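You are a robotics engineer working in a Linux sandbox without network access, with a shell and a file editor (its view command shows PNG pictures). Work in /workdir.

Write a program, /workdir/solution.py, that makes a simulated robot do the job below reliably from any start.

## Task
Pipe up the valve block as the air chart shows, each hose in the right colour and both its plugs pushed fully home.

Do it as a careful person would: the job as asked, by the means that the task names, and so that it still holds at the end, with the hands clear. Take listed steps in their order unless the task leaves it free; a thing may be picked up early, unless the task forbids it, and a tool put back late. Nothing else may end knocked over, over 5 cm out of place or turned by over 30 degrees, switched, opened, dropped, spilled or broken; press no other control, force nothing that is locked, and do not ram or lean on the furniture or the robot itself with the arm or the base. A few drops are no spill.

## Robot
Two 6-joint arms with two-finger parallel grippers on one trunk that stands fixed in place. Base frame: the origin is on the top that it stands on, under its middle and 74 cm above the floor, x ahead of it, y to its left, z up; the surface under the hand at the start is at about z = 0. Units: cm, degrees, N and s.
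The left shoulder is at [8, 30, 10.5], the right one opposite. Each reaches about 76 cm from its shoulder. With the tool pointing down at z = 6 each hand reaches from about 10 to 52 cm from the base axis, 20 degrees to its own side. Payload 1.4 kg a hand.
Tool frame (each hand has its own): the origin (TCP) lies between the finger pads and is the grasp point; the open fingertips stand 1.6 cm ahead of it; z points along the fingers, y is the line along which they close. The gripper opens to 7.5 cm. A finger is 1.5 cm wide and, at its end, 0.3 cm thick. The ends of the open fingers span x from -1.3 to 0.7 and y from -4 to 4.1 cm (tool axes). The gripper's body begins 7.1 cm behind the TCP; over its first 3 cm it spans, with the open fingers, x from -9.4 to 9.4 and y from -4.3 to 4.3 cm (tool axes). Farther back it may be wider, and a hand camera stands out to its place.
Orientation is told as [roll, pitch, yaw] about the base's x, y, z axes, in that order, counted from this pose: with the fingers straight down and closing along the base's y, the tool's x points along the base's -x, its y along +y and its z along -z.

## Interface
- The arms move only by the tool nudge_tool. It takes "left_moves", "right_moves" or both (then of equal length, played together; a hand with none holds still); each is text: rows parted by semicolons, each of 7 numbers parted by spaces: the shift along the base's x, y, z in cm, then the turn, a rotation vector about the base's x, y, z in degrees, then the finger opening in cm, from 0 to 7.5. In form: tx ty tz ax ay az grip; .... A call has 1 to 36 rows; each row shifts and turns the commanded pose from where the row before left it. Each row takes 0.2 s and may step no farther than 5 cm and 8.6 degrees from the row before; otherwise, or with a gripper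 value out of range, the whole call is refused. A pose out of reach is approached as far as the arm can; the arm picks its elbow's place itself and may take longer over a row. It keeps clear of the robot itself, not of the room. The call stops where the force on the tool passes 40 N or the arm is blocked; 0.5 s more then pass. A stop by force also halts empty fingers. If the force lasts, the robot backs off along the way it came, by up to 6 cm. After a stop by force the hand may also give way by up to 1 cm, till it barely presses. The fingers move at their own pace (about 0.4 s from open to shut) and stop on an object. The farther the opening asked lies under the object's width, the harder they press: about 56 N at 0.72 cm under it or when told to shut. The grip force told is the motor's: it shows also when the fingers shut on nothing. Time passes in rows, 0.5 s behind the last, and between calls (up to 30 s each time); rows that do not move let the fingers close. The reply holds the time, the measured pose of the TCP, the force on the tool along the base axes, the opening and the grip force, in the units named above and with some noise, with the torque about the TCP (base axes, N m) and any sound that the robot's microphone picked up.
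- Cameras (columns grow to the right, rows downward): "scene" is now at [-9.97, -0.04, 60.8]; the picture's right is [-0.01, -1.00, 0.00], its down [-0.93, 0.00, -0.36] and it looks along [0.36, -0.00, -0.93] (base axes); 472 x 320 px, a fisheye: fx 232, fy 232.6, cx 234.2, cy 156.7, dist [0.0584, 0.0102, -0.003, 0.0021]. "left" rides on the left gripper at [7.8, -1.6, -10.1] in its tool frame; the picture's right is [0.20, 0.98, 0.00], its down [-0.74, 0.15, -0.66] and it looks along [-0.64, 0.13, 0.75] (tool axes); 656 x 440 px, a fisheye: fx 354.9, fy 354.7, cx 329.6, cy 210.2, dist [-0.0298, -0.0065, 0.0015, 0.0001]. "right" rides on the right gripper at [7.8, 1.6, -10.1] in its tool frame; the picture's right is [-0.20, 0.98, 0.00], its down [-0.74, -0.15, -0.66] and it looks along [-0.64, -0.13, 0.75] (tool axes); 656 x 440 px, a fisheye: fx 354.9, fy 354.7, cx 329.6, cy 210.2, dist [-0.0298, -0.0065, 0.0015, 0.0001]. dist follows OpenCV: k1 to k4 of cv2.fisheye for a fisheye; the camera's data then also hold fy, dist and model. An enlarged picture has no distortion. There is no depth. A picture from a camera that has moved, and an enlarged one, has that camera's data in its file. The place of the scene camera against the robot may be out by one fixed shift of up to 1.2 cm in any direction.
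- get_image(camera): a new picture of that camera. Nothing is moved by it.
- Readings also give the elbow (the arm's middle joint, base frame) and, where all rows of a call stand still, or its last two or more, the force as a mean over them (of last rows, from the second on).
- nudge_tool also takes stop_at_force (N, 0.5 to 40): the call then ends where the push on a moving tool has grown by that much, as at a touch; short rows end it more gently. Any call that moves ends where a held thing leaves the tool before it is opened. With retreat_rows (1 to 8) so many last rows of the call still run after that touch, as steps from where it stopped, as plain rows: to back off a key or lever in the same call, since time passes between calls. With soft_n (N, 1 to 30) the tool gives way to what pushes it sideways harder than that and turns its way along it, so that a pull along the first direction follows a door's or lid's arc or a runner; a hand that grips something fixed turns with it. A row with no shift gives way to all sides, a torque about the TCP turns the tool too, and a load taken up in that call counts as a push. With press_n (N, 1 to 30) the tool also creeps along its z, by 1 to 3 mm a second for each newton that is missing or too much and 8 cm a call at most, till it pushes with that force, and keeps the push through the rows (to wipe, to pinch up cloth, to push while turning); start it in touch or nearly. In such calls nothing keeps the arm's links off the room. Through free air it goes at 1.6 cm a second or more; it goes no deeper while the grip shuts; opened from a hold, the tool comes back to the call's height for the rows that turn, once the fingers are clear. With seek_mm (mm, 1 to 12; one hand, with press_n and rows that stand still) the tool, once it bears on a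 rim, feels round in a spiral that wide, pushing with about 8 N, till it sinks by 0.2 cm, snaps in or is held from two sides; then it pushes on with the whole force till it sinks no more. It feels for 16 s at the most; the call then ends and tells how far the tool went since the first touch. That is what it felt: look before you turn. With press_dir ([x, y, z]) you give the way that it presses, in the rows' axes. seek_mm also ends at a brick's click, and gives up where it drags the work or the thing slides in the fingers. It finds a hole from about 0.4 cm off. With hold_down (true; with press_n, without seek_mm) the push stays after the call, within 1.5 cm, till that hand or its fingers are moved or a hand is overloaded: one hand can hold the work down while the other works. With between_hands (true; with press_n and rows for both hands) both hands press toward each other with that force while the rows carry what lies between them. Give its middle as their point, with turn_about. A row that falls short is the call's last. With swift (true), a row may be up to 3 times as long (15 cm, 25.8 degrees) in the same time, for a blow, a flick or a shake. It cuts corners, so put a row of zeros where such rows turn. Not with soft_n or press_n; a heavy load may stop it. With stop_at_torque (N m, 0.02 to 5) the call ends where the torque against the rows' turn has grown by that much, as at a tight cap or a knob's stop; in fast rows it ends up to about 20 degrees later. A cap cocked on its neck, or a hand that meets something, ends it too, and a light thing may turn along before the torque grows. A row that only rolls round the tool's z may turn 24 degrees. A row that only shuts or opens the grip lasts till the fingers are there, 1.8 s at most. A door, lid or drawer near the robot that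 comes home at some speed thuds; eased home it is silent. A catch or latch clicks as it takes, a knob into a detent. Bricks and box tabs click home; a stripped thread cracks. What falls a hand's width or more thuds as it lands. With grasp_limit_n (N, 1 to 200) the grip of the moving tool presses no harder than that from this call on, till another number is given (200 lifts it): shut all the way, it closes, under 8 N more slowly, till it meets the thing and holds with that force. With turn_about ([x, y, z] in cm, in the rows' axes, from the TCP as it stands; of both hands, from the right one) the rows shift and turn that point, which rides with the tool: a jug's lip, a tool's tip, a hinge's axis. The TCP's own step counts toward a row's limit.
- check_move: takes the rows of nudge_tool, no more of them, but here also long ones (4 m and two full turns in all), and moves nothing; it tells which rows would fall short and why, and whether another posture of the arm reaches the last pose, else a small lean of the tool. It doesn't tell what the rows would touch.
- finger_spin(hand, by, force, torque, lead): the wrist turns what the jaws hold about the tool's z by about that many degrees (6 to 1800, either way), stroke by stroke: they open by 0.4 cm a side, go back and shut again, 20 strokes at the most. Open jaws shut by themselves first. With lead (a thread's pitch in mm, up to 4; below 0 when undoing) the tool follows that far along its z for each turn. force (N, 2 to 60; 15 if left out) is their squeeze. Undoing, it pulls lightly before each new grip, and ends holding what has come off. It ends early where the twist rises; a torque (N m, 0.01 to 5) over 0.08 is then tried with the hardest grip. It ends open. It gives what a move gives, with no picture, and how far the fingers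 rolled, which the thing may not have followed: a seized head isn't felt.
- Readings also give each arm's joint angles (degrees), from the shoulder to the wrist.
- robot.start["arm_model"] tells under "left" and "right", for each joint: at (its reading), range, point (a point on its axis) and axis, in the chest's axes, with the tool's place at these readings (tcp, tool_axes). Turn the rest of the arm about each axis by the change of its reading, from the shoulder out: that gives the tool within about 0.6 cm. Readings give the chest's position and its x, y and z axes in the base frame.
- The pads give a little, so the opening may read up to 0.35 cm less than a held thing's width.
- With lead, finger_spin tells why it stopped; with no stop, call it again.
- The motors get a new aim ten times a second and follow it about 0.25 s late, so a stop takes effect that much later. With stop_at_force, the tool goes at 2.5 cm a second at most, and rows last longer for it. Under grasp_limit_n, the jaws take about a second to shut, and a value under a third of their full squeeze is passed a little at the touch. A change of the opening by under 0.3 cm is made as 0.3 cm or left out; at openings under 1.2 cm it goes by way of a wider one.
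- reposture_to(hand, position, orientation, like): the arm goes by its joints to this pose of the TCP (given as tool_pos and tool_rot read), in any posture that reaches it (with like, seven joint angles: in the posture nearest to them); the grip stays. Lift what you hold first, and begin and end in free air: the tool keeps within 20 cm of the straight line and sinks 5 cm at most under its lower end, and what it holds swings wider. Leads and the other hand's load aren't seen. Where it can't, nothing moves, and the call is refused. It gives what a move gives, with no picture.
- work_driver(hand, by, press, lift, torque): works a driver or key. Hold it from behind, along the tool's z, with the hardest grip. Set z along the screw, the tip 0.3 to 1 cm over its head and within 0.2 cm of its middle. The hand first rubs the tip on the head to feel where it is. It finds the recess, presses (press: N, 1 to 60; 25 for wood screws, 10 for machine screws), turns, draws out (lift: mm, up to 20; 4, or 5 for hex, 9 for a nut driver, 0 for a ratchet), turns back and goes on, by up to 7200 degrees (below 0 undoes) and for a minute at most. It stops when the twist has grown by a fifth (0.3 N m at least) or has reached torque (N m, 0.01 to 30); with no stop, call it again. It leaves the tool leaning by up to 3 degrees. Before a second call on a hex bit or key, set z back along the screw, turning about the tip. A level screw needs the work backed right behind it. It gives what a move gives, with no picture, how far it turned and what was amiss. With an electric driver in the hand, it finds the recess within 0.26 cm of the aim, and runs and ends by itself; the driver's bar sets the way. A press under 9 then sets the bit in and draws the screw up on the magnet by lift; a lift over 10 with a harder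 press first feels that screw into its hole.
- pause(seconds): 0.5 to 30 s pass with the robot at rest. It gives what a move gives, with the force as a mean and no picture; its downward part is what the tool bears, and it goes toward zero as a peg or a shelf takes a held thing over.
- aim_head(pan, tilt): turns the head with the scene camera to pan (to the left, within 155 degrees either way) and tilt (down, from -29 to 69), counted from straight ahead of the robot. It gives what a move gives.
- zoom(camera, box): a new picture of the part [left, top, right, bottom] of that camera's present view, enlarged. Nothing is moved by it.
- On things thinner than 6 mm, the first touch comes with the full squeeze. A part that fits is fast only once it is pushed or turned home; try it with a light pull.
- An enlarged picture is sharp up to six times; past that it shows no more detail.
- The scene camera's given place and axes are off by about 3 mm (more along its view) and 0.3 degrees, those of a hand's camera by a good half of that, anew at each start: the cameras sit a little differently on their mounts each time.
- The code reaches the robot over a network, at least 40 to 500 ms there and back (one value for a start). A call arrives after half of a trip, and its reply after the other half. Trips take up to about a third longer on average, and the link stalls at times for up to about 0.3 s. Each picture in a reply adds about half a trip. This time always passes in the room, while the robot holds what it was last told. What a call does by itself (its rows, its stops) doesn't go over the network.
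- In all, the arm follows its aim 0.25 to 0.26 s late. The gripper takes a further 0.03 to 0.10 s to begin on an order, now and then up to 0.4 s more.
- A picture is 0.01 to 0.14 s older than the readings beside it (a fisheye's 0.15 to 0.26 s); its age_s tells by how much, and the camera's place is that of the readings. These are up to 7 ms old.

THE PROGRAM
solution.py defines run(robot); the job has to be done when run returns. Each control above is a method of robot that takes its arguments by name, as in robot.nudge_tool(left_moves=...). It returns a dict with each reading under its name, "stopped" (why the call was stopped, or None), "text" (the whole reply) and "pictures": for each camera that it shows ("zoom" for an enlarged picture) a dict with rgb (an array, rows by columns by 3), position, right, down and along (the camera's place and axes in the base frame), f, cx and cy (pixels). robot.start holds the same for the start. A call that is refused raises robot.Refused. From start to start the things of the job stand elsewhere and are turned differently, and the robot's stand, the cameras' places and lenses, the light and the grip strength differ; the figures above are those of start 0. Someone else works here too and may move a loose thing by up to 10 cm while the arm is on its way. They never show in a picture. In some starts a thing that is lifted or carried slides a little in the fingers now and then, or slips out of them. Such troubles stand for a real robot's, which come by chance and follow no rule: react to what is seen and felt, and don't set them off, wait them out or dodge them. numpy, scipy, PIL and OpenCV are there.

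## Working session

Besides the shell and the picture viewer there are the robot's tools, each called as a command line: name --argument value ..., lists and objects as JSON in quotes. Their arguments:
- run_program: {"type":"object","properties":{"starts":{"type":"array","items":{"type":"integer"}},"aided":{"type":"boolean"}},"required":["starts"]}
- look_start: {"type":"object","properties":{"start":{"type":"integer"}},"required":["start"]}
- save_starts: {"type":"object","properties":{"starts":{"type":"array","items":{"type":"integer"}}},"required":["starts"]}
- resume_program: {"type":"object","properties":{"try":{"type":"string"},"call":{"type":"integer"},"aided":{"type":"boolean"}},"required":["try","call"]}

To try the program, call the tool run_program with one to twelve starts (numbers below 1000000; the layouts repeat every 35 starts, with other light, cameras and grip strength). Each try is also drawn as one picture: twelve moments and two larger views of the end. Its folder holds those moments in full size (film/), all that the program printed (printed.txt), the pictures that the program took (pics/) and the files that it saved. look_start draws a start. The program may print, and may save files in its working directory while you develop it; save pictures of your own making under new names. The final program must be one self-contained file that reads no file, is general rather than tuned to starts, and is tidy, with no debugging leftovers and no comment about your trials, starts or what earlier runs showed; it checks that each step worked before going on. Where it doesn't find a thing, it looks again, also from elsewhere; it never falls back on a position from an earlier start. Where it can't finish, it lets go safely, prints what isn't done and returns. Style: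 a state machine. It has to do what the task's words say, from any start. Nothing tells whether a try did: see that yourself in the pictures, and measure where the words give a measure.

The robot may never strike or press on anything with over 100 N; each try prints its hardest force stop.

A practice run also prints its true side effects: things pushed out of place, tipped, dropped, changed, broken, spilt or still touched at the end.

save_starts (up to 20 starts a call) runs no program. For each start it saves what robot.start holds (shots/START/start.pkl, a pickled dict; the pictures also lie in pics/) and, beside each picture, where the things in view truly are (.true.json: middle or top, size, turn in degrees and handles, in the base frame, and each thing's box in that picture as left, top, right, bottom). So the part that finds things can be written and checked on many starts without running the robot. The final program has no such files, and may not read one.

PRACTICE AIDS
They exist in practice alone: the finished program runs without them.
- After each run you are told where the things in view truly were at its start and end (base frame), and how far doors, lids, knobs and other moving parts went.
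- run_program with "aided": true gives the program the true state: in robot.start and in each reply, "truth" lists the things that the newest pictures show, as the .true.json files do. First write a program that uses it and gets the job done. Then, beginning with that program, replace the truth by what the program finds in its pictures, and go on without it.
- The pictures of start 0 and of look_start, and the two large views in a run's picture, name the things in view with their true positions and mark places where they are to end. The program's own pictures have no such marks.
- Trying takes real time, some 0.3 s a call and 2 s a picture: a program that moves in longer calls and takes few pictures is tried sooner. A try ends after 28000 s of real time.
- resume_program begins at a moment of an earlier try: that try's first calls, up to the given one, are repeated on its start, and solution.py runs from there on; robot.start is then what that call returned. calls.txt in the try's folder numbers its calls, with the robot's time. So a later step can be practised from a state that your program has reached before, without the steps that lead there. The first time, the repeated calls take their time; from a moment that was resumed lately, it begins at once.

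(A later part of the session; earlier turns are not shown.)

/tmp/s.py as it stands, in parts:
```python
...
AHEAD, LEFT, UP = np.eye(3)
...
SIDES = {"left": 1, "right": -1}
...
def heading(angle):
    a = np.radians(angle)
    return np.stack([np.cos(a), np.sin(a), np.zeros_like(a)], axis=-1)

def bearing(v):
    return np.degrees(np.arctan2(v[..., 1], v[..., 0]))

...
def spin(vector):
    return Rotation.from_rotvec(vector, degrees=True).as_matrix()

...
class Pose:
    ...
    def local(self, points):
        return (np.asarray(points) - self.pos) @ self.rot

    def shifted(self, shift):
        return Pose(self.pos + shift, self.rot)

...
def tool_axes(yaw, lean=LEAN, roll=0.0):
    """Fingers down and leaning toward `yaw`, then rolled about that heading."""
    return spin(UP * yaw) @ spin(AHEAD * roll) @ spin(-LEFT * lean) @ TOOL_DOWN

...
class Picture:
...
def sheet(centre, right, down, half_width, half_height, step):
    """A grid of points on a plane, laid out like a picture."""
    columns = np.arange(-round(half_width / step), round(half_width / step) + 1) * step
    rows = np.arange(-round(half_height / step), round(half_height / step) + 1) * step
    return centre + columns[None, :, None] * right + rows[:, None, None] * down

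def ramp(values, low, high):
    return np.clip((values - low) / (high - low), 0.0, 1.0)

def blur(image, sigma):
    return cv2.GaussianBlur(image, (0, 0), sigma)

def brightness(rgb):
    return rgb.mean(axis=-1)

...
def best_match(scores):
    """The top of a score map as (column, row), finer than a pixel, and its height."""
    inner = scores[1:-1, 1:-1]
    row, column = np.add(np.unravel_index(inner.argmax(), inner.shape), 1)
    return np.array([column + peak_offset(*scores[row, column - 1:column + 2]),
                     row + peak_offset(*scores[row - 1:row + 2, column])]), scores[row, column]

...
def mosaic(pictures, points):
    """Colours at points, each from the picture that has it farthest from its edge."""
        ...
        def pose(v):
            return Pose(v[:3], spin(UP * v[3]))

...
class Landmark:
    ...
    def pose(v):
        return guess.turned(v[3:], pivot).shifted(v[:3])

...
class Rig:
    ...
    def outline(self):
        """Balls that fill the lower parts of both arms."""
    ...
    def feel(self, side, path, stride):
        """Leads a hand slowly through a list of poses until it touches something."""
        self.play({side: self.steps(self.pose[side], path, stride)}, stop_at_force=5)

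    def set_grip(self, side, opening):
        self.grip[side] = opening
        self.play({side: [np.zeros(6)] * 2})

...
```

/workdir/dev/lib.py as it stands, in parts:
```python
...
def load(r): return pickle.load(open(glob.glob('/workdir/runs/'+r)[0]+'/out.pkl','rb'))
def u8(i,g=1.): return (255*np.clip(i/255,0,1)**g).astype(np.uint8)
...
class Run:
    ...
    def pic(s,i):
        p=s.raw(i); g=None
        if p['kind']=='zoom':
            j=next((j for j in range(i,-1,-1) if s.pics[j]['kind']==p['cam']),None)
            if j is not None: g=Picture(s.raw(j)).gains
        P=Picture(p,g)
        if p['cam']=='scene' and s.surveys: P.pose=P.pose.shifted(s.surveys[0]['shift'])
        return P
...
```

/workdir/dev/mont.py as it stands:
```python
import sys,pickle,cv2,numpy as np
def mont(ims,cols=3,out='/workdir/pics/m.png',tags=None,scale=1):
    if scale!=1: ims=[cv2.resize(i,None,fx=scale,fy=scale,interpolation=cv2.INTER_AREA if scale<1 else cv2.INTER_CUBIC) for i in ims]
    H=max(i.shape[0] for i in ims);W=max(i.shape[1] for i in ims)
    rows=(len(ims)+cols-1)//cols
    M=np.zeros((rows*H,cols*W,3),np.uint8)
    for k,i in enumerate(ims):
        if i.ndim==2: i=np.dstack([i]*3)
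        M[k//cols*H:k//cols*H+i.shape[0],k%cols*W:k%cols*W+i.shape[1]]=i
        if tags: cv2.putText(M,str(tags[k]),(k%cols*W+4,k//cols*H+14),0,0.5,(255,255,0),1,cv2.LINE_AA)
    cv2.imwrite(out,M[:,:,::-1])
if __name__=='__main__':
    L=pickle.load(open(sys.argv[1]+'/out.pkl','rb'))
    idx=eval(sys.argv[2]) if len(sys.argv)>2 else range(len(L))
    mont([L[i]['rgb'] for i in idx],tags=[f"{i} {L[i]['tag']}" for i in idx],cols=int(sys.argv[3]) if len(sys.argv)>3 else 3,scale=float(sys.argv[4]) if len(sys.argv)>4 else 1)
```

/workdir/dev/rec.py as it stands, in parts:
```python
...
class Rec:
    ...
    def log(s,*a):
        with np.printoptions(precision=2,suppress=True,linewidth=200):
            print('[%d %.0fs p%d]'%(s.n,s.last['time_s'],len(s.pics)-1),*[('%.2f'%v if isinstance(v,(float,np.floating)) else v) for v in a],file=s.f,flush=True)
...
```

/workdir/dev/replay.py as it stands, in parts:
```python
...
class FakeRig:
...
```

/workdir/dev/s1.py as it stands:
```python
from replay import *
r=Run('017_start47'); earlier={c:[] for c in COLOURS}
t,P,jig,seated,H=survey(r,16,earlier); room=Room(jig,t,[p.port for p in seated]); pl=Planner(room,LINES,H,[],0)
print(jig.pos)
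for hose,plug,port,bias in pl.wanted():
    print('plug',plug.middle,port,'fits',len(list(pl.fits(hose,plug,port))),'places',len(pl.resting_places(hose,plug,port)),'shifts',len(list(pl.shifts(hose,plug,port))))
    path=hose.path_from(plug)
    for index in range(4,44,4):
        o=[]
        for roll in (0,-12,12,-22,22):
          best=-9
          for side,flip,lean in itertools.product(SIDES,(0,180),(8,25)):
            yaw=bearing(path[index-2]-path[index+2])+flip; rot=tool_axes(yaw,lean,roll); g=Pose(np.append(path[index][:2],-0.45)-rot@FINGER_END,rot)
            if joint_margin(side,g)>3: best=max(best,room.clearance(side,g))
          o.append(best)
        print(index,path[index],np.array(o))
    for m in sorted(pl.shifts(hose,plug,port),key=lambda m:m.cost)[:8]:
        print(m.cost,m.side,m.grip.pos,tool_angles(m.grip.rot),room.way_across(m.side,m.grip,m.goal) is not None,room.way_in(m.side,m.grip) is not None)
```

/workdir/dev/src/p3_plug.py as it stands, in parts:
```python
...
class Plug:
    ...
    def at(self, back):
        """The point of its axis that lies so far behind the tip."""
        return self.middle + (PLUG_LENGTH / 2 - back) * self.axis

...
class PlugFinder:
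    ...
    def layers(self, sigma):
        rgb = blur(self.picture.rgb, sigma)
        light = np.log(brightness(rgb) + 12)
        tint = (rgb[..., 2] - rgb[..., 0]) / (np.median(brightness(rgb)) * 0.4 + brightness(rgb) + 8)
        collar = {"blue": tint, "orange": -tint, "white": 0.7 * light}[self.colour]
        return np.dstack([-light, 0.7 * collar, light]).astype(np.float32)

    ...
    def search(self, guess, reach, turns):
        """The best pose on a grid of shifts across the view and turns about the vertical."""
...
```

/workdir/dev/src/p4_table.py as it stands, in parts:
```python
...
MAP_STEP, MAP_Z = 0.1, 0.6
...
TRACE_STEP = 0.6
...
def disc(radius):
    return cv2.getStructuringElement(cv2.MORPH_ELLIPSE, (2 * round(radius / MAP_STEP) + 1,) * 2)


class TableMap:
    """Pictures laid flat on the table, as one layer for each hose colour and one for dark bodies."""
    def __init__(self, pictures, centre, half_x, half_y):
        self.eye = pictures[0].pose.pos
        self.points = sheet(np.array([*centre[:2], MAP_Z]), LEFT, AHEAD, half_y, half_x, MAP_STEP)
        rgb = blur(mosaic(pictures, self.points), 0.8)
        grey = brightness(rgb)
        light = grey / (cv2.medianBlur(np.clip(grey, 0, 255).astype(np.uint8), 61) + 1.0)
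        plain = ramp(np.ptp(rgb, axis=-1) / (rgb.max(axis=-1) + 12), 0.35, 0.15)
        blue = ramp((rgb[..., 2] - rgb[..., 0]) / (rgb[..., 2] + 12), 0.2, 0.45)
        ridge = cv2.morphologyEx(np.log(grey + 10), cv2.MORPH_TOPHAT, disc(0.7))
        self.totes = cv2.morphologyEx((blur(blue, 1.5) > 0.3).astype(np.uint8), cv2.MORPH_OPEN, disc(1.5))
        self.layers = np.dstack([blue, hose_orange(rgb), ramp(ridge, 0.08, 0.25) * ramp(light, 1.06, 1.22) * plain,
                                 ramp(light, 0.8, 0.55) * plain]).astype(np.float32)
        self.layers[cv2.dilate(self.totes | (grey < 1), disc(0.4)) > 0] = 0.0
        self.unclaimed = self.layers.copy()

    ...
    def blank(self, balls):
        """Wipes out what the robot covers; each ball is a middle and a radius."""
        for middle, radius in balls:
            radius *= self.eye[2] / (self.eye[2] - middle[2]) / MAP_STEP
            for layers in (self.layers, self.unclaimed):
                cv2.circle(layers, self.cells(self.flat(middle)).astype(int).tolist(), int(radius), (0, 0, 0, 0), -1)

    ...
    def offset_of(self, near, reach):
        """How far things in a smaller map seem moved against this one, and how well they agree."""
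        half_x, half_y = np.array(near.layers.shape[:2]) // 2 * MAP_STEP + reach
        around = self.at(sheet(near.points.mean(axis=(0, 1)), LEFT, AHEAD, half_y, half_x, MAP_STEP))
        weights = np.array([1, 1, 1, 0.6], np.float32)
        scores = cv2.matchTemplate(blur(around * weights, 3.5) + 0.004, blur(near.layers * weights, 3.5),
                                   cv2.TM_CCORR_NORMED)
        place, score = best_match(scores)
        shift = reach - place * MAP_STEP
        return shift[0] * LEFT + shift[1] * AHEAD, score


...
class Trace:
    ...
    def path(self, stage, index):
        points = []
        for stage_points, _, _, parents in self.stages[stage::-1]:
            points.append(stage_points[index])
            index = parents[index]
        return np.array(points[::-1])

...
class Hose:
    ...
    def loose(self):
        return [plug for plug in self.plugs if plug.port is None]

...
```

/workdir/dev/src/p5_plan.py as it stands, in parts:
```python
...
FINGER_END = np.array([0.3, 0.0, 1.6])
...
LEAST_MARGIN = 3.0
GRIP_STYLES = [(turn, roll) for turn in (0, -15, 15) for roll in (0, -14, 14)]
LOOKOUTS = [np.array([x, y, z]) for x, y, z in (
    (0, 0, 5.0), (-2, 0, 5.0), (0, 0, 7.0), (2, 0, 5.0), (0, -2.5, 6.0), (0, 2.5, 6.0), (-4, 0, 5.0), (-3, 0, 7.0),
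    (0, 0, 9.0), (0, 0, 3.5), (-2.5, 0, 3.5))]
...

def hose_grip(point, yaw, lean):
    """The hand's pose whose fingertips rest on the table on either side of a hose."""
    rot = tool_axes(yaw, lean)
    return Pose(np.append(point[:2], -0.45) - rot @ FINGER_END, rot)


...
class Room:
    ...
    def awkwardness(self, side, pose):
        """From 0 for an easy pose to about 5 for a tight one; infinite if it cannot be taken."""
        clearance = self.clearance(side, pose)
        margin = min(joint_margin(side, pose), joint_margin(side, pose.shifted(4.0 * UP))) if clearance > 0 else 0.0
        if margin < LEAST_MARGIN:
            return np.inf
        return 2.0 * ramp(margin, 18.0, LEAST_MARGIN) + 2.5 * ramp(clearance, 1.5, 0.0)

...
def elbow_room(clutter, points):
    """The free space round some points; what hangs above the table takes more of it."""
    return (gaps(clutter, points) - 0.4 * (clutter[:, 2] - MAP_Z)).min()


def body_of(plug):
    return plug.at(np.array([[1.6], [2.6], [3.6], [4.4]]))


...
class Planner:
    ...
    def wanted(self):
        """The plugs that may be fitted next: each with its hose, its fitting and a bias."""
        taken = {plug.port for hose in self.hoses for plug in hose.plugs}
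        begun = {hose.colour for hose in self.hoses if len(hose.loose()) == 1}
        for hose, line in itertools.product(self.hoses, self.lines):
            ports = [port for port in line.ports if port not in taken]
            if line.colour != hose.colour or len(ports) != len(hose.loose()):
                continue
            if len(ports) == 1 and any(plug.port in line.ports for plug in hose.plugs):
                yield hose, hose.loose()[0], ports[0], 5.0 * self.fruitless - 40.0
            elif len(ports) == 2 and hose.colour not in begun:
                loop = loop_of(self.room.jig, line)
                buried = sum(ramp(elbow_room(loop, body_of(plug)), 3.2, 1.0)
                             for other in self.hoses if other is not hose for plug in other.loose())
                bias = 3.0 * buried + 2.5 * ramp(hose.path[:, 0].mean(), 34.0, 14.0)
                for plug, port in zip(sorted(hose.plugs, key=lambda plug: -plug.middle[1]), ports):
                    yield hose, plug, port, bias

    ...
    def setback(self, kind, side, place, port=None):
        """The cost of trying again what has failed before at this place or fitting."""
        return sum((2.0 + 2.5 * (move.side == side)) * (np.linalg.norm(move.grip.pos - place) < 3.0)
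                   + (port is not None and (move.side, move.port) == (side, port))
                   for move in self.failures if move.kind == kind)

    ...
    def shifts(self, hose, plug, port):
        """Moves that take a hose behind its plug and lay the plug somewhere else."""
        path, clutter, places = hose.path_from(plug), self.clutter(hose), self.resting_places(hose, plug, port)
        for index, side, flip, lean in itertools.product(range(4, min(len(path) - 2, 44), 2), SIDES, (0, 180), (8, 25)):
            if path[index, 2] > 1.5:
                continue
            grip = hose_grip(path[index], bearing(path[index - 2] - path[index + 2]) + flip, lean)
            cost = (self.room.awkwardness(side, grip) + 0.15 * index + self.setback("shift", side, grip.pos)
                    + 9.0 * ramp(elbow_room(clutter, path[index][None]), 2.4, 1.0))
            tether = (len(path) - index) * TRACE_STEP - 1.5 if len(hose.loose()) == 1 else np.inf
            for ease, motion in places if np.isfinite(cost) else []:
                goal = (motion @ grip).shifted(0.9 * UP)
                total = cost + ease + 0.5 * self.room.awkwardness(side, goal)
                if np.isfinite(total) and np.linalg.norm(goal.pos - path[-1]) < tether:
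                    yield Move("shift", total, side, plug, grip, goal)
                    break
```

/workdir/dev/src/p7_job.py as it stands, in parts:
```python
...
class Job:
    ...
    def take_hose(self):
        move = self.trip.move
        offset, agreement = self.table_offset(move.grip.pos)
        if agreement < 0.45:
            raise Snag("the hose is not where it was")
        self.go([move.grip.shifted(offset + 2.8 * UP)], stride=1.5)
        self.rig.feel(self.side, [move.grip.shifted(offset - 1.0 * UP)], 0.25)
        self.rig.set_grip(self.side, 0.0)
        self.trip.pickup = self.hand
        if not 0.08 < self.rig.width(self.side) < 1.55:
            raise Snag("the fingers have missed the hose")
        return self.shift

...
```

```bash
cd /workdir/dev; cat > s2.py <<'EOF'
import re,glob,numpy as np
n=0;bad=0
for d in sorted(glob.glob('/workdir/runs/01[67]_*')):
    L=open(d+'/log.txt').read().split('\n')
    for i,l in enumerate(L):
        if 'MOVE shift' in l:
            j=next(j for j in range(i+1,len(L)) if 'STATE check_fittings' in L[j])
            seg=L[i:j]; n+=1
            k=next(k for k,x in enumerate(seg) if 'STATE take_hose' in x) if any('STATE take_hose' in x for x in seg) else None
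            sn=[x.split('SNAG')[1] for x in seg if 'SNAG' in x]
            if k is None: print(d[14:],l[:30],sn); continue
            off=seg[k+1].split('offset')[1]
            mv=[x for x in seg[k:] if '    . ' in x][:3]
            z=[(re.search(r'\[[^]]*, ([-\d.]+)\] \[',x).group(1),re.search(r'F \[[^]]*, ([-\d.]+)\]',x).group(1),re.search(r' w (\S+)',x).group(1),'S' if 'stopped' in x else '') for x in mv]
            print(d[14:],l.split()[0],l.split()[6][0],re.search(r'grip (\[[^]]*\] \[[^]]*\])',l).group(1),off,z[1:],sn)
print(n)
EOF
python s2.py | cut -c1-210 > /tmp/s2.txt; grep -c . /tmp/s2.txt; grep -v '\[\]$' /tmp/s2.txt; echo; grep '\[\]$' /tmp/s2.txt | shuf -n 25 --random-source=/tmp/s2.txt
```

```text
153
016_start1 [410 l [23.38 -5.36  1.18] [-80.99   8.     0.  ]  [-0.43 -0.4  -0.  ] 0.71 [('2.39', '2.6', '2.82', 'S'), ('2.4', '3.23', '0.00', '')] [' the fingers have missed the hose ']
016_start11 [491 r [ 19.16 -22.67   1.13] [67.74 25.    0.  ]  [-0.41 -0.03 -0.  ] 0.71 [('5.62', '1.51', '2.79', ''), ('18.86', '-0.6', '2.79', '')] [' a pose is out of reach ']
016_start13 [551 r [ 18.15 -15.17   1.18] [49.13  8.    0.  ]  [-0.13 -1.46 -0.  ] 0.77 [('2.62', '0.6', '2.76', ''), ('2.56', '0.05', '0.00', '')] [' the fingers have missed the hose ']
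016_start3 [501 l [18.73 22.49  1.18] [-88.5   8.    0. ]  [-0.08 -3.45 -0.  ] 0.38 [('18.64', '-2.2', '2.76', ''), ('18.75', '-1.5', '2.76', '')] [' the hose is not where it was ']
016_start6 [571 r [27.77  5.46  1.18] [115.63   8.     0.  ]  [-0.86  1.53  0.  ] 0.66 [('2.14', '-1.8', '2.77', 'S'), ('2.17', '-0.11', '0.49', '')] [" stopped in row 10 (right hand): the force on the tool cha
017_start0 [422 l [27.31 19.29  1.18] [-93.   8.   0.]  [-0.18 -2.6  -0.  ] 0.56 [('1.71', '1.7', '2.78', 'S'), ('1.71', '1.18', '0.36', '')] [" stopped in row 18 (left hand): the force on the tool changed by a
017_start14 [450 l [26.49 24.83  1.18] [-75.   8.   0.]  [-0.53 -1.61 -0.  ] 0.69 [('1.84', '2.3', '2.83', 'S'), ('1.91', '3.84', '0.34', '')] [' the hand did not arrive ']
017_start18 [341 l [17.93 14.28  1.18] [-90.   8.   0.]  [ 0.05 -0.46  0.  ] 0.72 [('2.15', '2.0', '2.76', 'S'), ('2.15', '0.19', '0.00', '')] [' the fingers have missed the hose ']
017_start19 [353 r [ 18.1  -21.61   1.18] [73.41  8.    0.  ]  [-1.15 -0.5  -0.  ] 0.73 [('3.77', '1.2', '2.86', ''), ('3.73', '-0.08', '0.00', '')] [' the fingers have missed the hose ']
017_start38 [552 l [ 12.25 -15.69   1.13] [-95.54  25.     0.  ]  [-1.08 -2.89 -0.  ] 0.73 [('4.22', '-0.36', '2.77', ''), ('18.5', '-1.0', '2.77', '')] [' a pose is out of reach ']
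017_start47 [82 r [ 21.34 -17.49   1.18] [67.69  8.    0.  ]  [1.09 2.35 0.  ] 0.64 [('1.96', '3.5', '2.82', 'S'), ('1.96', '0.61', '0.35', '')] [' the hand did not arrive ']
017_start47 [134 r [ 23.59 -14.86   1.18] [46.84  8.    0.  ]  [0.86 2.09 0.  ] 0.66 [('2.27', '4.5', '2.82', 'S'), ('2.28', '1.05', '0.00', '')] [' the fingers have missed the hose ']
017_start47 [166 l [ 23.22 -14.36   1.13] [-121.45   25.      0.  ]  [-0.6  -3.45 -0.  ] 0.36 [('18.07', '-1.2', '2.78', ''), ('18.87', '-1.3', '2.78', '')] [' the hose is not where it was ']
152

016_start11 [300 r [ 21.4  -18.03   1.18] [76.74  8.    0.  ]  [-0.22  0.93  0.  ] 0.73 [('1.64', '3.0', '2.82', 'S'), ('1.65', '0.24', '0.37', '')] []
016_start12 [1120 l [18.78  5.39  1.18] [-83.81   8.     0.  ]  [-1.29 -3.28 -0.  ] 0.76 [('2.16', '1.0', '2.77', 'S'), ('2.15', '1.13', '0.33', '')] []
016_start13 [421 l [16.09  9.64  1.18] [-120.37    8.      0.  ]  [-0.49 -3.45 -0.  ] 0.54 [('2.25', '0.7', '2.76', 'S'), ('2.27', '1.94', '0.34', '')] []
016_start13 [201 l [19.84 24.47  1.18] [-90.   8.   0.]  [ 0.5  -3.16  0.  ] 0.71 [('2.11', '2.7', '2.82', 'S'), ('2.11', '0.46', '0.37', '')] []
016_start11 [283 r [ 21.43 -15.04   1.18] [51.24  8.    0.  ]  [0.05 0.36 0.  ] 0.75 [('1.62', '2.4', '2.76', 'S'), ('1.64', '0.22', '0.34', '')] []
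016_start13 [583 l [ 17.35 -15.12   1.13] [-130.87   25.      0.  ]  [-0.26 -3.45 -0.  ] 0.50 [('3.36', '-0.9', '2.76', 'S'), ('3.34', '-0.17', '0.28', '')] []
016_start7 [367 l [17.13 16.44  1.18] [-91.62   8.     0.  ]  [-0.74 -1.13 -0.  ] 0.75 [('1.86', '3.0', '2.76', 'S'), ('1.84', '0.68', '0.32', '')] []
016_start12 [740 l [18.16  5.08  1.18] [-89.81   8.     0.  ]  [-1.33 -3.45 -0.  ] 0.77 [('2.23', '3.6', '2.81', 'S'), ('2.23', '0.86', '0.33', '')] []
016_start12 [274 l [ 16.29 -17.92   1.13] [-97.31  25.     0.  ]  [-1.91 -3.45 -0.  ] 0.56 [('3.3', '-0.2', '2.81', 'S'), ('3.25', '0.07', '0.33', '')] []
016_start3 [416 l [21.3   8.46  1.18] [-113.77    8.      0.  ]  [-1.32 -2.22 -0.  ] 0.63 [('2.17', '3.6', '2.76', 'S'), ('2.17', '0.82', '0.32', '')] []
016_start6 [419 l [ 15.25 -17.67   1.13] [-95.87  25.     0.  ]  [-0.33 -3.45 -0.  ] 0.72 [('2.73', '0.3', '2.83', 'S'), ('2.79', '0.0', '0.33', '')] []
017_start46 [395 l [ 21.48 -10.24   1.13] [-102.06   25.      0.  ]  [-1.17 -3.45 -0.  ] 0.71 [('3.01', '1.7', '2.80', 'S'), ('3.04', '0.21', '0.32', '')] []
016_start5 [445 r [ 21.09 -19.77   1.18] [64.31  8.    0.  ]  [-1.02  2.93  0.  ] 0.54 [('1.64', '5.4', '2.76', 'S'), ('1.65', '0.76', '0.32', '')] []
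016_start12 [1455 l [20.92 18.32  1.18] [-55.31   8.     0.  ]  [-0.16 -3.45 -0.  ] 0.66 [('1.98', '2.4', '2.77', 'S'), ('1.94', '0.12', '0.33', '')] []
016_start12 [291 l [ 16.71 -17.41   1.13] [-95.81  25.     0.  ]  [-1.95 -3.45 -0.  ] 0.52 [('3.19', '1.8', '2.81', 'S'), ('3.34', '0.08', '0.30', '')] []
016_start13 [566 l [ 18.32 -14.62   1.13] [-129.37   25.      0.  ]  [2.09 0.23 0.  ] 0.47 [('3.27', '5.4', '2.76', 'S'), ('3.25', '5.88', '0.37', '')] []
016_start13 [295 l [20.09 24.41  1.18] [-84.37   8.     0.  ]  [ 0.64 -2.88  0.  ] 0.73 [('2.09', '2.2', '2.76', 'S'), ('2.1', '1.84', '0.40', '')] []
017_start15 [390 l [ 23.1  -14.13   1.13] [-100.28   25.      0.  ]  [-1.09 -0.77 -0.  ] 0.81 [('2.46', '3.7', '2.84', 'S'), ('2.47', '0.37', '0.30', '')] []
016_start10 [365 l [25.3  14.41  1.18] [-117.11    8.      0.  ]  [-1.31 -3.03 -0.  ] 0.54 [('1.54', '2.6', '2.76', 'S'), ('1.57', '0.65', '0.36', '')] []
016_start12 [473 l [28.93  6.85  1.13] [-37.31  25.     0.  ]  [-0.43 -3.13 -0.  ] 0.62 [('2.52', '2.9', '2.77', 'S'), ('2.51', '3.0', '0.41', '')] []
016_start11 [504 r [ 20.96 -19.02   1.18] [69.24  8.    0.  ]  [0.17 0.93 0.  ] 0.72 [('1.64', '3.1', '2.79', 'S'), ('1.64', '0.55', '0.34', '')] []
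016_start12 [1043 l [14.9   6.76  1.18] [-101.81    8.      0.  ]  [-1.49 -3.45 -0.  ] 0.59 [('2.26', '2.9', '2.77', 'S'), ('2.24', '0.55', '0.33', '')] []
017_start14 [547 r [ 17.22 -18.09   1.18] [107.77   8.     0.  ]  [-0.11  1.45  0.  ] 0.62 [('1.82', '3.0', '2.76', 'S'), ('1.82', '0.65', '0.35', '')] []
016_start3 [299 r [ 20.25 -24.79   1.18] [64.74  8.    0.  ]  [-0.29  1.39  0.  ] 0.59 [('1.68', '0.5', '2.80', 'S'), ('1.72', '0.27', '0.28', '')] []
016_start3 [282 r [ 20.31 -18.73   1.18] [64.74  8.   -0.  ]  [-0.04  2.31  0.  ] 0.74 [('1.76', '3.5', '2.76', 'S'), ('1.76', '0.69', '0.30', '')] []
```

```bash
cd /workdir/dev; python - <<'EOF'
def sub(p,old,new):
    p='src/'+p; s=open(p).read(); assert s.count(old)==1,(p,old,s.count(old)); open(p,'w').write(s.replace(old,new))
sub('p5_plan.py','''GRIP_STYLES = [(turn, roll) for turn in (0, -15, 15) for roll in (0, -14, 14)]
''','''GRIP_STYLES = [(turn, roll) for turn in (0, -15, 15) for roll in (0, -14, 14)]
HOSE_STYLES = [(turn, *tilt) for turn in (0, 180) for tilt in ((8, 0), (25, 0), (8, -21), (8, 21))]
''')
sub('p5_plan.py','''def hose_grip(point, yaw, lean):
    """The hand's pose whose fingertips rest on the table on either side of a hose."""
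    rot = tool_axes(yaw, lean)
    return Pose(np.append(point[:2], -0.45) - rot @ FINGER_END, rot)
''','''def hose_grip(point, along, turn, lean, roll):
    """The hand's pose whose fingertips reach the table on either side of a hose.
    Of a rolled hand's fingers, the lower one is nearer to the hose."""
    rot = tool_axes(bearing(along) + turn, lean, roll)
    return Pose(np.append(point[:2], -0.45) - rot @ FINGER_END + rot[2, 1] * rot[:, 1], rot)
''')
sub('p5_plan.py','''        for index, side, flip, lean in itertools.product(range(4, min(len(path) - 2, 44), 2), SIDES, (0, 180), (8, 25)):
''','''        for index, side, style in itertools.product(range(4, min(len(path) - 2, 44), 2), SIDES, HOSE_STYLES):
''')
sub('p5_plan.py','''            grip = hose_grip(path[index], bearing(path[index - 2] - path[index + 2]) + flip, lean)
            cost = (self.room.awkwardness(side, grip) + 0.15 * index + self.setback("shift", side, grip.pos)
                    + 9.0 * ramp(elbow_room(clutter, path[index][None]), 2.4, 1.0))
            tether = (len(path) - index) * TRACE_STEP - 1.5 if len(hose.loose()) == 1 else np.inf
''','''            grip = hose_grip(path[index], path[index - 2] - path[index + 2], *style)
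            cost = (self.room.awkwardness(side, grip) + 0.15 * index + self.setback("shift", side, grip.pos)
                    + abs(style[2]) / 10.0 + 9.0 * ramp(elbow_room(clutter, path[index][None]), 2.4, 1.0))
            tether = (len(path) - index) * TRACE_STEP - 2.5 if len(hose.loose()) == 1 else np.inf
''')
sub('p5_plan.py','''                buried = sum(ramp(elbow_room(loop, body_of(plug)), 3.2, 1.0)
                             for other in self.hoses if other is not hose for plug in other.loose())
''','''                buried = sum(ramp(elbow_room(loop, body_of(plug)), 3.2, 1.0)
                             * np.interp(self.room.jig.local(plug.middle)[0], (-9.0, -5.0), (1.0, 3.0))
                             for other in self.hoses if other is not hose for plug in other.loose())
''')
sub('p7_job.py','''        self.rig.feel(self.side, [move.grip.shifted(offset - 1.0 * UP)], 0.25)
        self.rig.set_grip(self.side, 0.0)
''','''        for opening in (1.3, 0.0):
            self.rig.feel(self.side, [move.grip.shifted(offset - 1.0 * UP)], 0.25)
            self.rig.set_grip(self.side, opening)
''')
EOF
python s1.py | grep -v '^[0-9]* \['
cat > s3.py <<'EOF'
# offsets: plugs (unambiguous) against hoses
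import re,glob,numpy as np
O={}
for d in sorted(glob.glob('/workdir/runs/01[67]_*')):
    L=open(d+'/log.txt').read().split('\n')
    for i,l in enumerate(L):
        if 'MOVE' in l: kind,side=l.split()[4],l.split()[6]
        if '] offset' in l:
            v=[float(x) for x in re.search(r'offset \[([^]]*)\]',l).group(1).split()]
            if kind=='fit':
                m=re.search(r'moved \[([^]]*)\]',L[i+2] if 'sight' in L[i+2] else L[i+3]) 
            O.setdefault((kind,side),[]).append(v[:2])
for k,v in O.items():
    v=np.array(v); print(k,len(v),'x',np.percentile(v[:,0],[1,10,50,90,99]).round(1),'y',np.percentile(v[:,1],[1,10,50,90,99]).round(1))
EOF
python s3.py; grep -A3 "STATE take_plug" ../runs/016_start12/log.txt | cut -c1-150| head -40
```

```text
[37.21 -0.62  4.5 ]
plug [35.8  43.15  0.7 ] 1 fits 0 places 15 shifts 12
10.611475939406887 left [34.12 20.04  1.2 ] [-90.   8.  21.] True True
10.707547342349692 left [33.42 15.35  1.2 ] [-100.5    8.    21. ] True True
10.829513445365716 left [33.67 16.53  1.2 ] [-102.    8.   21.] True True
10.946372509070638 left [34.11 18.86  1.2 ] [-94.5   8.   21. ] True True
10.951163290866262 left [33.92 17.7   1.2 ] [-100.5    8.    21. ] True True
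12.774892726509332 left [33.45 15.5   1.2 ] [ 79.5   8.  -21. ] True True
15.912948375115356 left [34.17 27.21  1.2 ] [-99.   8.  21.] True True
16.030115705362935 left [34.12 21.22  1.2 ] [-85.5   8.   21. ] True True
plug [33.4   4.65  0.7 ] 2 fits 0 places 15 shifts 20
4.037466092637305 right [33.18  9.47  1.2 ] [ 90.   8. -21.] True True
4.957215780360903 left [33.18 11.72  1.2 ] [-90.   8.  21.] True True
4.975769847385555 left [33.18 12.93  1.2 ] [-91.5   8.   21. ] True True
5.1470859651622405 right [33.18 10.67  1.2 ] [ 90.   8. -21.] True True
5.420732799647636 left [33.24 14.15  1.2 ] [-96.   8.  21.] True True
6.053257223541024 left [33.42 15.35  1.2 ] [-100.5    8.    21. ] True True
6.217750065969444 left [33.18 10.52  1.2 ] [-90.   8.  21.] True True
6.636004346025918 right [33.18 11.87  1.2 ] [ 90.   8. -21.] True True
('fit', 'left') 149 x [-1.8 -1.3 -0.2  1.1  1.7] y [-3.4 -3.4 -1.   1.4  3. ]
('shift', 'left') 97 x [-2.1 -1.5 -0.4  0.4  1.4] y [-3.4 -3.4 -2.4  0.7  2.4]
('fit', 'right') 130 x [-1.8 -1.   0.1  1.2  1.8] y [-3.2 -1.5  0.   3.4  3.4]
('shift', 'right') 55 x [-1.4 -0.6  0.1  0.9  1.2] y [-1.7 -0.4  0.8  2.5  3.4]
[16 28s p10] STATE take_plug
[17 28s p11] offset [-0.1   1.39  0.  ] 0.86
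[18 28s p12] sight [26.92 -6.18  1.19] 79.97 0.02 0.69 moved [-0.72 -1.7   0.49]
[19 31s p12]    . right n 4 [26.55, -8.03, 4.21] [0.0, -38.6, 80.1] F [0.0, -0.3, 1.5] w 2.81 {'stop_at_force': 10} 
--
[82 136s p38] STATE take_plug
[83 136s p39] offset [-0.89 -2.37 -0.  ] 0.67
[84 136s p40] sight [ 21.13 -37.14   1.06] -90.19 0.02 0.63 moved [0.09 1.37 0.36]
[85 140s p40]    . right n 4 [21.17, -35.4, 4.0] [0.3, -39.6, -76.1] F [0.6, 1.1, 0.9] w 2.85 {'stop_at_force': 10} 
--
[124 216s p56] STATE take_plug
[125 216s p57] offset [-0.54 -3.45 -0.  ] 0.70
[126 216s p58] sight [ 34.17 -41.95   1.54] -84.71 0.04 0.65 moved [-0.5   2.05  0.84]
[127 219s p58]    . right n 4 [33.66, -40.44, 4.59] [18.6, -39.5, -82.7] F [0.1, 0.4, 0.3] w 2.77 {'stop_at_force': 10} 
--
[170 299s p76] STATE take_plug
[171 299s p77] offset [0.26 1.32 0.  ] 0.74
[172 299s p78] sight [29.54  4.22  1.53] 50.37 0.05 0.63 moved [-1.46 -1.54  0.83]
[173 302s p78]    . right n 4 [28.3, 2.83, 4.2] [-0.2, -40.3, 51.0] F [0.7, 1.3, 0.2] w 2.77 {'stop_at_force': 10} 
--
[224 390s p99] STATE take_plug
[225 390s p100] offset [-1.76  3.45  0.  ] 0.73
[226 390s p101] sight [14.56 22.87  2.06] 95.87 0.04 0.60 moved [ 0.19 -2.93  1.36]
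[227 393s p101]    . right n 4 [14.83, 20.99, 4.92] [-0.2, -40.2, 97.1] F [0.3, 0.0, 0.1] w 2.81 {'stop_at_force': 10} 
--
[310 579s p135] STATE take_plug
[311 579s p136] offset [-0.57 -1.56 -0.  ] 0.76
[312 579s p137] sight [ 20.92 -32.26   0.85] -66.28 0.03 0.53 moved [-0.52  0.81  0.15]
[313 582s p137]    . right n 4 [20.3, -30.74, 3.89] [-0.4, -39.8, -66.5] F [1.6, 0.5, 0.1] w 2.85 {'stop_at_force': 10} 
--
[353 654s p154] STATE take_plug
[354 654s p155] offset [-0.39 -3.45 -0.  ] 0.70
[355 654s p156] sight [26.76  7.18  1.23] -85.60 0.01 0.65 moved [-0.53  1.37  0.53]
[356 658s p156]    . left n 5 [26.73, 9.11, 4.25] [0.3, -38.1, -86.3] F [0.4, 0.0, 1.0] w 2.77 {'stop_at_force': 10} 
--
[377 711s p165] STATE take_plug
[378 711s p166] offset [-1.51  1.38  0.  ] 0.77
[379 711s p167] sight [16.24 45.88  1.31] 110.92 0.05 0.59 moved [ 0.56 -1.4   0.61]
[380 714s p167]    . left n 4 [17.09, 44.23, 4.26] [0.3, -41.0, 111.0] F [0.4, 0.4, 0.5] w 2.81 {'stop_at_force': 10} 
--
```

```bash
cd /workdir/dev; cat > o1.py <<'EOF'
from replay import *
rows=[]
vec=lambda s:np.array([float(x) for x in s.split()])
for d in sorted(glob.glob('/workdir/runs/017_*')):
    name=d[14:]; L=open(d+'/log.txt').read().split('\n'); pn=lambda l:int(l.split()[2][1:-1]); r=Run(name)
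    for i,l in enumerate(L):
        if 'MOVE' in l: mv=l; k=next(k for k,v in enumerate(r.surveys) if v['pic']==pn(l))
        if '] offset' in l and 'sight' in L[i+1] and 'MOVE fit' in mv:
            mid=vec(re.search(r'\[([^]]*)\] (\S+) port',mv.split('MOVE')[1]).group(1)); ang=float(re.search(r'\] (\S+) port',mv).group(1))
            s=vec(re.search(r'sight \[([^]]*)\]',L[i+1]).group(1)); pic=r.pic(pn(l)); eye=pic.pose.pos
            s=eye+(s-eye)*(eye[2]-0.7)/(eye[2]-s[2])
            v=r.surveys[k]; P=[r.pic(j) for j in range(v['pic']-2,v['pic']+1)]; pt=mid-2.25*heading(ang)
            t=TableMap(P,np.array([22,2,0]),23,64); f=FakeRig(); f.reading=r.pics[v['pic']]['read']; t.blank(f.outline())
            around=t.at(sheet(np.array([*pt[:2],MAP_Z]),LEFT,AHEAD,10.5,10.5,MAP_STEP))
            rows.append(dict(name=name,p=pn(l),true=s-mid,ang=ang,pt=pt,around=around.astype(np.float16),side=mv.split()[6],old=vec(re.search(r'offset \[([^]]*)\]',l).group(1))))
pickle.dump(rows,open('offrows.pkl','wb'))
T=np.array([r['true'] for r in rows]); E=np.array([spin(-UP*r['ang'])@(r['old']-r['true']) for r in rows])
print(len(T),'true',np.percentile(T,[0,5,50,95,100],axis=0)); print('err along/across',np.percentile(E,[0,5,50,95,100],axis=0))
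ims=[]
for r in rows[3:40:6]:
    near=TableMap([Run(r['name']).pic(r['p'])],r['pt'],7.0,7.0); a=r['around'][35:-35,35:-35].astype(np.float32)
    f=lambda x:np.clip(255*(x[...,[1,3,0]]+x[...,2:3]),0,255).astype(np.uint8)
    ims+= [u8(mosaic([Run(r['name']).pic(r['p'])],near.points)),f(near.layers),f(a)]
mont([cv2.resize(i,None,fx=2,fy=2) for i in ims],6)
EOF
python o1.py
```

```text
127 true [[-1.87 -5.   -0.  ]
 [-1.29 -1.9  -0.  ]
 [ 0.08 -0.14 -0.  ]
 [ 1.32  2.66 -0.  ]
 [ 1.97  6.45 -0.  ]]
err along/across [[-3.26 -0.83  0.  ]
 [-0.33 -0.34  0.  ]
 [ 0.76 -0.    0.  ]
 [ 1.43  0.27  0.  ]
 [ 3.89  0.49  0.  ]]
```

View /workdir/pics/m.png

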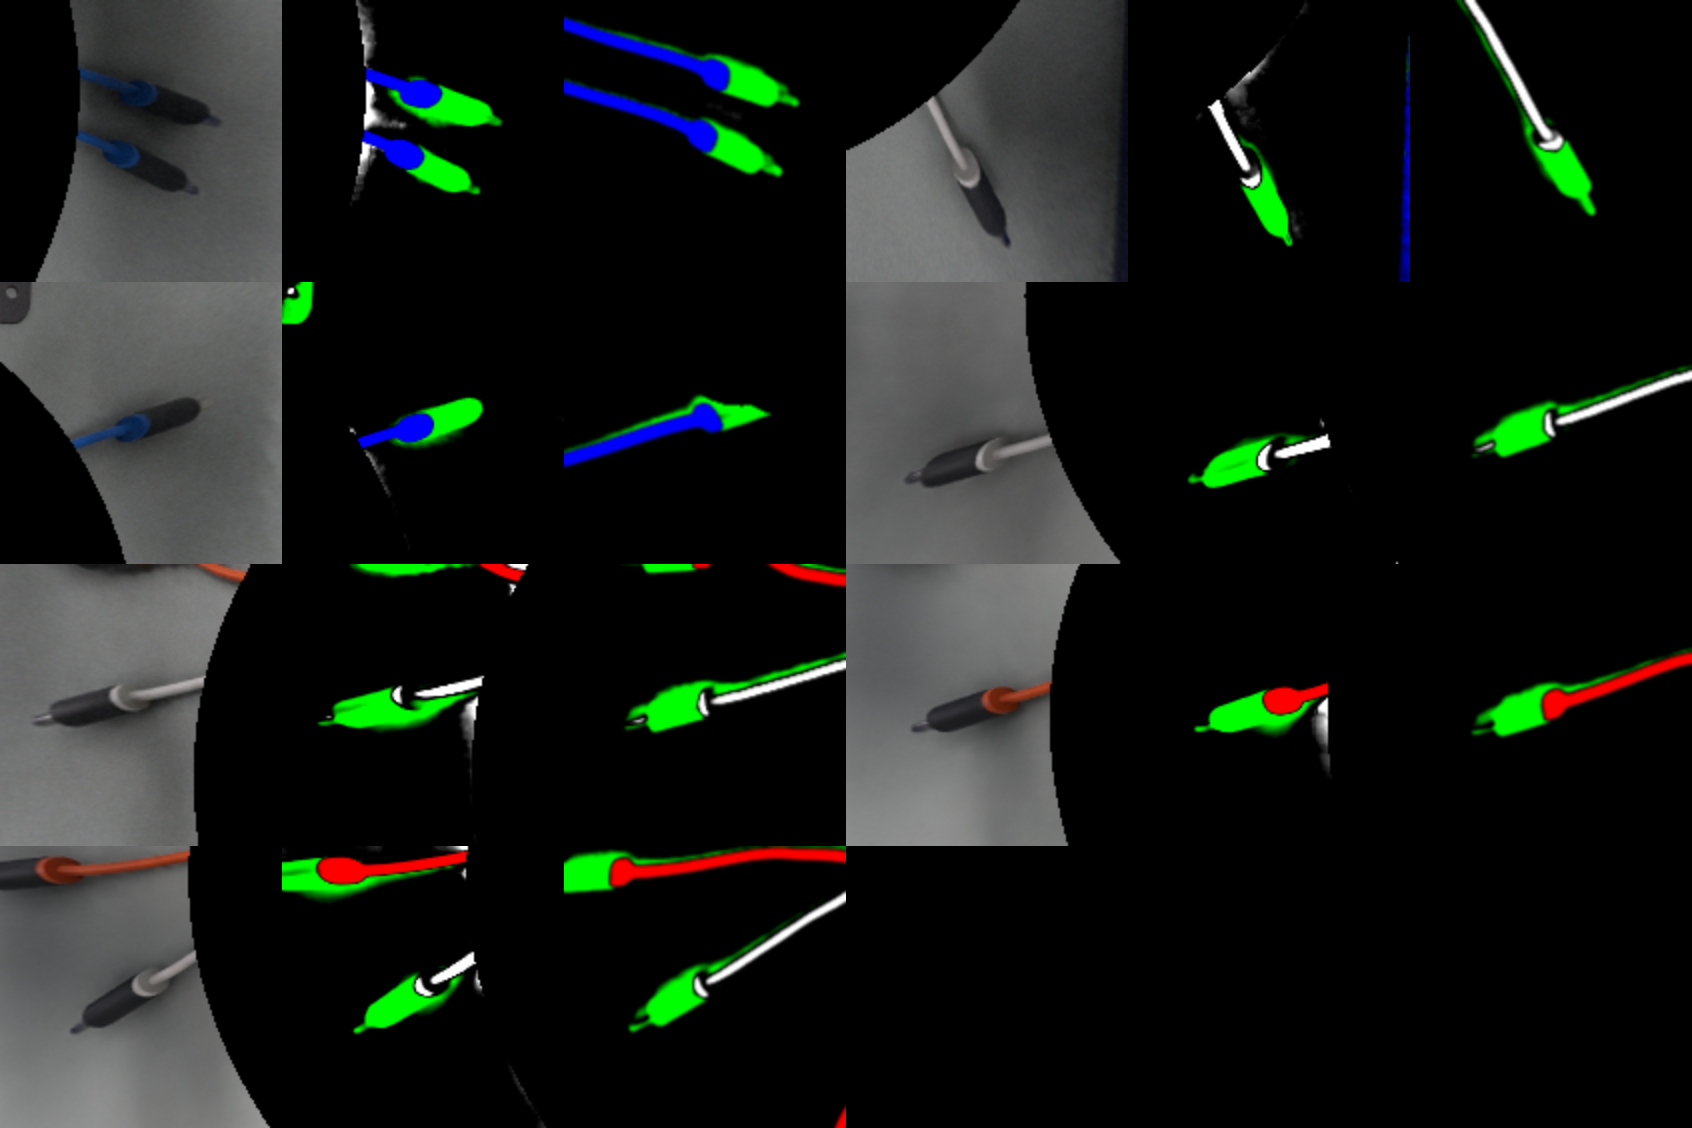

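```bash
cd /workdir/dev; cat > o2.py <<'EOF'
from lib import *
rows=pickle.load(open('offrows.pkl','rb')); R={}
res={}
for r in rows:
    rr=R.setdefault(r['name'],Run(r['name'])); pic=rr.pic(r['p']); near=TableMap([pic],r['pt'],7.0,7.0); around=r['around'].astype(np.float32)
    seen=cv2.erode((brightness(mosaic([pic],near.points))>=1).astype(np.uint8),disc(1.0))
    w=np.array([1,1,1,0.6],np.float32)
    for key,mask,prior in (('old',None,0),('mask',seen,0),('mask+p.003',seen,0.003),('mask+p.008',seen,0.008)):
        sc=cv2.matchTemplate(blur(around*w,3.5)+0.004,blur(near.layers*w,3.5),cv2.TM_CCORR_NORMED,mask=mask)
        d=np.linalg.norm(sheet(np.zeros(3),AHEAD,LEFT,3.5,3.5,0.1),axis=-1)
        place,score=best_match(sc-prior*d**2); s=3.5-place*0.1; o=s[0]*LEFT+s[1]*AHEAD
        res.setdefault(key,[]).append([*(spin(-UP*r['ang'])@(o-r['true']))[:2],score])
for k,v in res.items(): print(k,'\n',np.percentile(v,[0,2,10,50,90,98,100],axis=0).T)
v=np.array(res['mask+p.003'])
for i in np.argsort(-np.abs(v[:,0]))[:8]: print(rows[i]['name'],rows[i]['p'],rows[i]['true'],rows[i]['old'],v[i])
EOF
python o2.py
```

```text
old 
 [[-3.25 -1.17  0.34  0.76  1.2   2.97  3.9 ]
 [-0.84 -0.47 -0.29  0.    0.19  0.4   0.5 ]
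 [ 0.34  0.49  0.63  0.76  0.81  0.84  0.89]]
mask 
 [[-3.5  -1.17  0.4   0.73  1.18  3.16  3.9 ]
 [-1.07 -0.45 -0.32 -0.    0.2   0.36  0.48]
 [ 0.42  0.6   0.72  0.9   0.96  0.97  0.98]]
mask+p.003 
 [[-4.74 -1.18  0.33  0.71  1.15  3.13  3.81]
 [-0.87 -0.45 -0.32 -0.01  0.2   0.36  0.47]
 [ 0.38  0.57  0.69  0.89  0.95  0.97  0.97]]
mask+p.008 
 [[-5.37 -1.2   0.25  0.7   1.12  3.07  3.64]
 [-0.83 -0.43 -0.32 -0.01  0.17  0.36  0.44]
 [ 0.31  0.54  0.67  0.87  0.95  0.96  0.97]]
017_start47 170 [-0.16  6.45 -0.  ] [0.21 3.21 0.  ] [-4.74 -0.04  0.54]
017_start19 224 [-1.29 -0.38 -0.  ] [-2.05  3.45  0.  ] [3.81 0.25 0.66]
017_start14 144 [-0.23 -0.4  -0.  ] [0.19 3.29 0.  ] [3.76 0.01 0.7 ]
017_start15 105 [-0.81 -1.43 -0.  ] [-0.59  1.65  0.  ] [ 3.42 -0.35  0.65]
017_start19 188 [-0.51 -0.64 -0.  ] [ 0.07 -3.45  0.  ] [2.86 0.19 0.6 ]
017_start0 135 [ 0.52 -0.56 -0.  ] [0.98 2.31 0.  ] [ 2.79 -0.87  0.7 ]
017_start19 135 [-1.37 -0.43 -0.  ] [-1.12  2.01  0.  ] [2.42 0.12 0.63]
017_start38 175 [-0.43 -5.   -0.  ] [-0.3  -3.45 -0.  ] [-1.56 -0.06  0.68]
```

```bash
cd /workdir/dev; python - <<'EOF'
def sub(p,old,new):
    p='src/'+p; s=open(p).read(); assert s.count(old)==1,(p,old,s.count(old)); open(p,'w').write(s.replace(old,new))
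sub('p4_table.py','''        self.layers[cv2.dilate(self.totes | (grey < 1), disc(0.4)) > 0] = 0.0
''','''        self.unseen = (grey < 1).astype(np.uint8)
        self.layers[cv2.dilate(self.totes | self.unseen, disc(0.4)) > 0] = 0.0
''')
sub('p4_table.py','''                                   cv2.TM_CCORR_NORMED)
        place, score = best_match(scores)
''','''                                   cv2.TM_CCORR_NORMED, mask=1 - cv2.dilate(near.unseen, disc(1.0)))
        distances = np.linalg.norm(sheet(np.zeros(3), LEFT, AHEAD, reach, reach, MAP_STEP), axis=-1)
        place, score = best_match(np.nan_to_num(scores, posinf=0.0) - 0.004 * distances**2)
''')
EOF
cat > o3.py <<'EOF'
from replay import *
vec=lambda s:np.array([float(x) for x in s.split()]); out=[]
for d in sorted(glob.glob('/workdir/runs/017_*'))+sorted(glob.glob('/workdir/runs/016_start1[23]')):
    name=d[14:]; L=open(d+'/log.txt').read().split('\n'); pn=lambda l:int(l.split()[2][1:-1]); r=Run(name)
    for i,l in enumerate(L):
        if 'MOVE' in l: mv=l; k=next(k for k,v in enumerate(r.surveys) if v['pic']==pn(l))
        if '] offset' in l and 'MOVE shift' in mv:
            m=re.search(r'grip \[([^]]*)\] \[([^]]*)\]',mv); g=vec(m.group(1)); ang=vec(m.group(2))[0]
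            v=r.surveys[k]; P=[r.pic(j) for j in range(v['pic']-2,v['pic']+1)]
            t=TableMap(P,np.array([22,2,0]),23,64); f=FakeRig(); f.reading=r.pics[v['pic']]['read']; t.blank(f.outline())
            o,s=t.offset_of(TableMap([r.pic(pn(l))],g,7.0,7.0),3.5); old=vec(re.search(r'offset \[([^]]*)\]',l).group(1))
            out.append([*(spin(-UP*ang)@old)[:2],float(l.split()[-1]),*(spin(-UP*ang)@o)[:2],s])
            if s<0.55 or abs(out[-1][1]-out[-1][4])>0.6: print(name,pn(l),np.array(out[-1]))
print(np.percentile(out,[0,10,50,90,100],axis=0))
EOF
python o3.py
```

```text
017_start14 194 [ 2.17 -0.82  0.52  2.19 -0.78  0.52]
017_start16 126 [-0.45  0.63  0.48 -0.4   0.67  0.5 ]
017_start18 195 [ 3.15 -0.72  0.54  2.61 -0.73  0.52]
017_start18 222 [-0.28  0.    0.51 -0.14  0.    0.54]
017_start2 177 [ 2.58 -0.06  0.51  2.54 -0.04  0.49]
017_start38 202 [1.47 0.85 0.55 1.44 0.83 0.53]
017_start38 260 [3.35 0.25 0.49 1.31 0.38 0.48]
017_start41 187 [ 2.48 -0.65  0.46  2.41 -0.67  0.45]
017_start47 75 [3.26 1.29 0.36 3.25 1.3  0.37]
016_start12 122 [ 3.66 -1.46  0.56  3.67 -1.48  0.55]
016_start12 129 [ 3.63 -1.59  0.52  2.52 -1.62  0.52]
[[-2.   -2.75  0.36 -1.72 -2.72  0.37]
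 [-0.54 -1.58  0.52 -0.44 -1.57  0.55]
 [ 2.03 -0.09  0.69  1.89 -0.07  0.71]
 [ 3.4   0.86  0.79  3.35  0.9   0.83]
 [ 3.73  2.06  0.84  3.73  1.89  0.94]]
```

```bash
cd /workdir/dev; cat > o4.py <<'EOF'
from replay import *
vec=lambda s:np.array([float(x) for x in s.split()]); ims=[]
for name,pp in [('017_start14',194),('017_start18',195),('017_start38',260),('017_start41',187),('017_start47',75),('016_start12',122),('017_start16',126),('017_start18',150)]:
    d='/workdir/runs/'+name; L=open(d+'/log.txt').read().split('\n'); pn=lambda l:int(l.split()[2][1:-1]); r=Run(name)
    for i,l in enumerate(L):
        if 'MOVE' in l: mv=l; k=next(k for k,v in enumerate(r.surveys) if v['pic']==pn(l))
        if '] offset' in l and pn(l)==pp:
            m=re.search(r'grip \[([^]]*)\] \[([^]]*)\]',mv); g=vec(m.group(1))
            v=r.surveys[k]; P=[r.pic(j) for j in range(v['pic']-2,v['pic']+1)]
            t=TableMap(P,np.array([22,2,0]),23,64); f=FakeRig(); f.reading=r.pics[v['pic']]['read']; t.blank(f.outline())
            near=TableMap([r.pic(pp)],g,7.0,7.0); a=t.at(near.points)
            f=lambda x:np.clip(255*(x[...,[1,3,0]]+x[...,2:3]),0,255).astype(np.uint8)
            ims+= [u8(mosaic([r.pic(pp)],near.points)),f(near.layers),f(a)]
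mont([cv2.resize(i,None,fx=2,fy=2) for i in ims],6)
EOF
python o4.py
```

```text
(no output)
```

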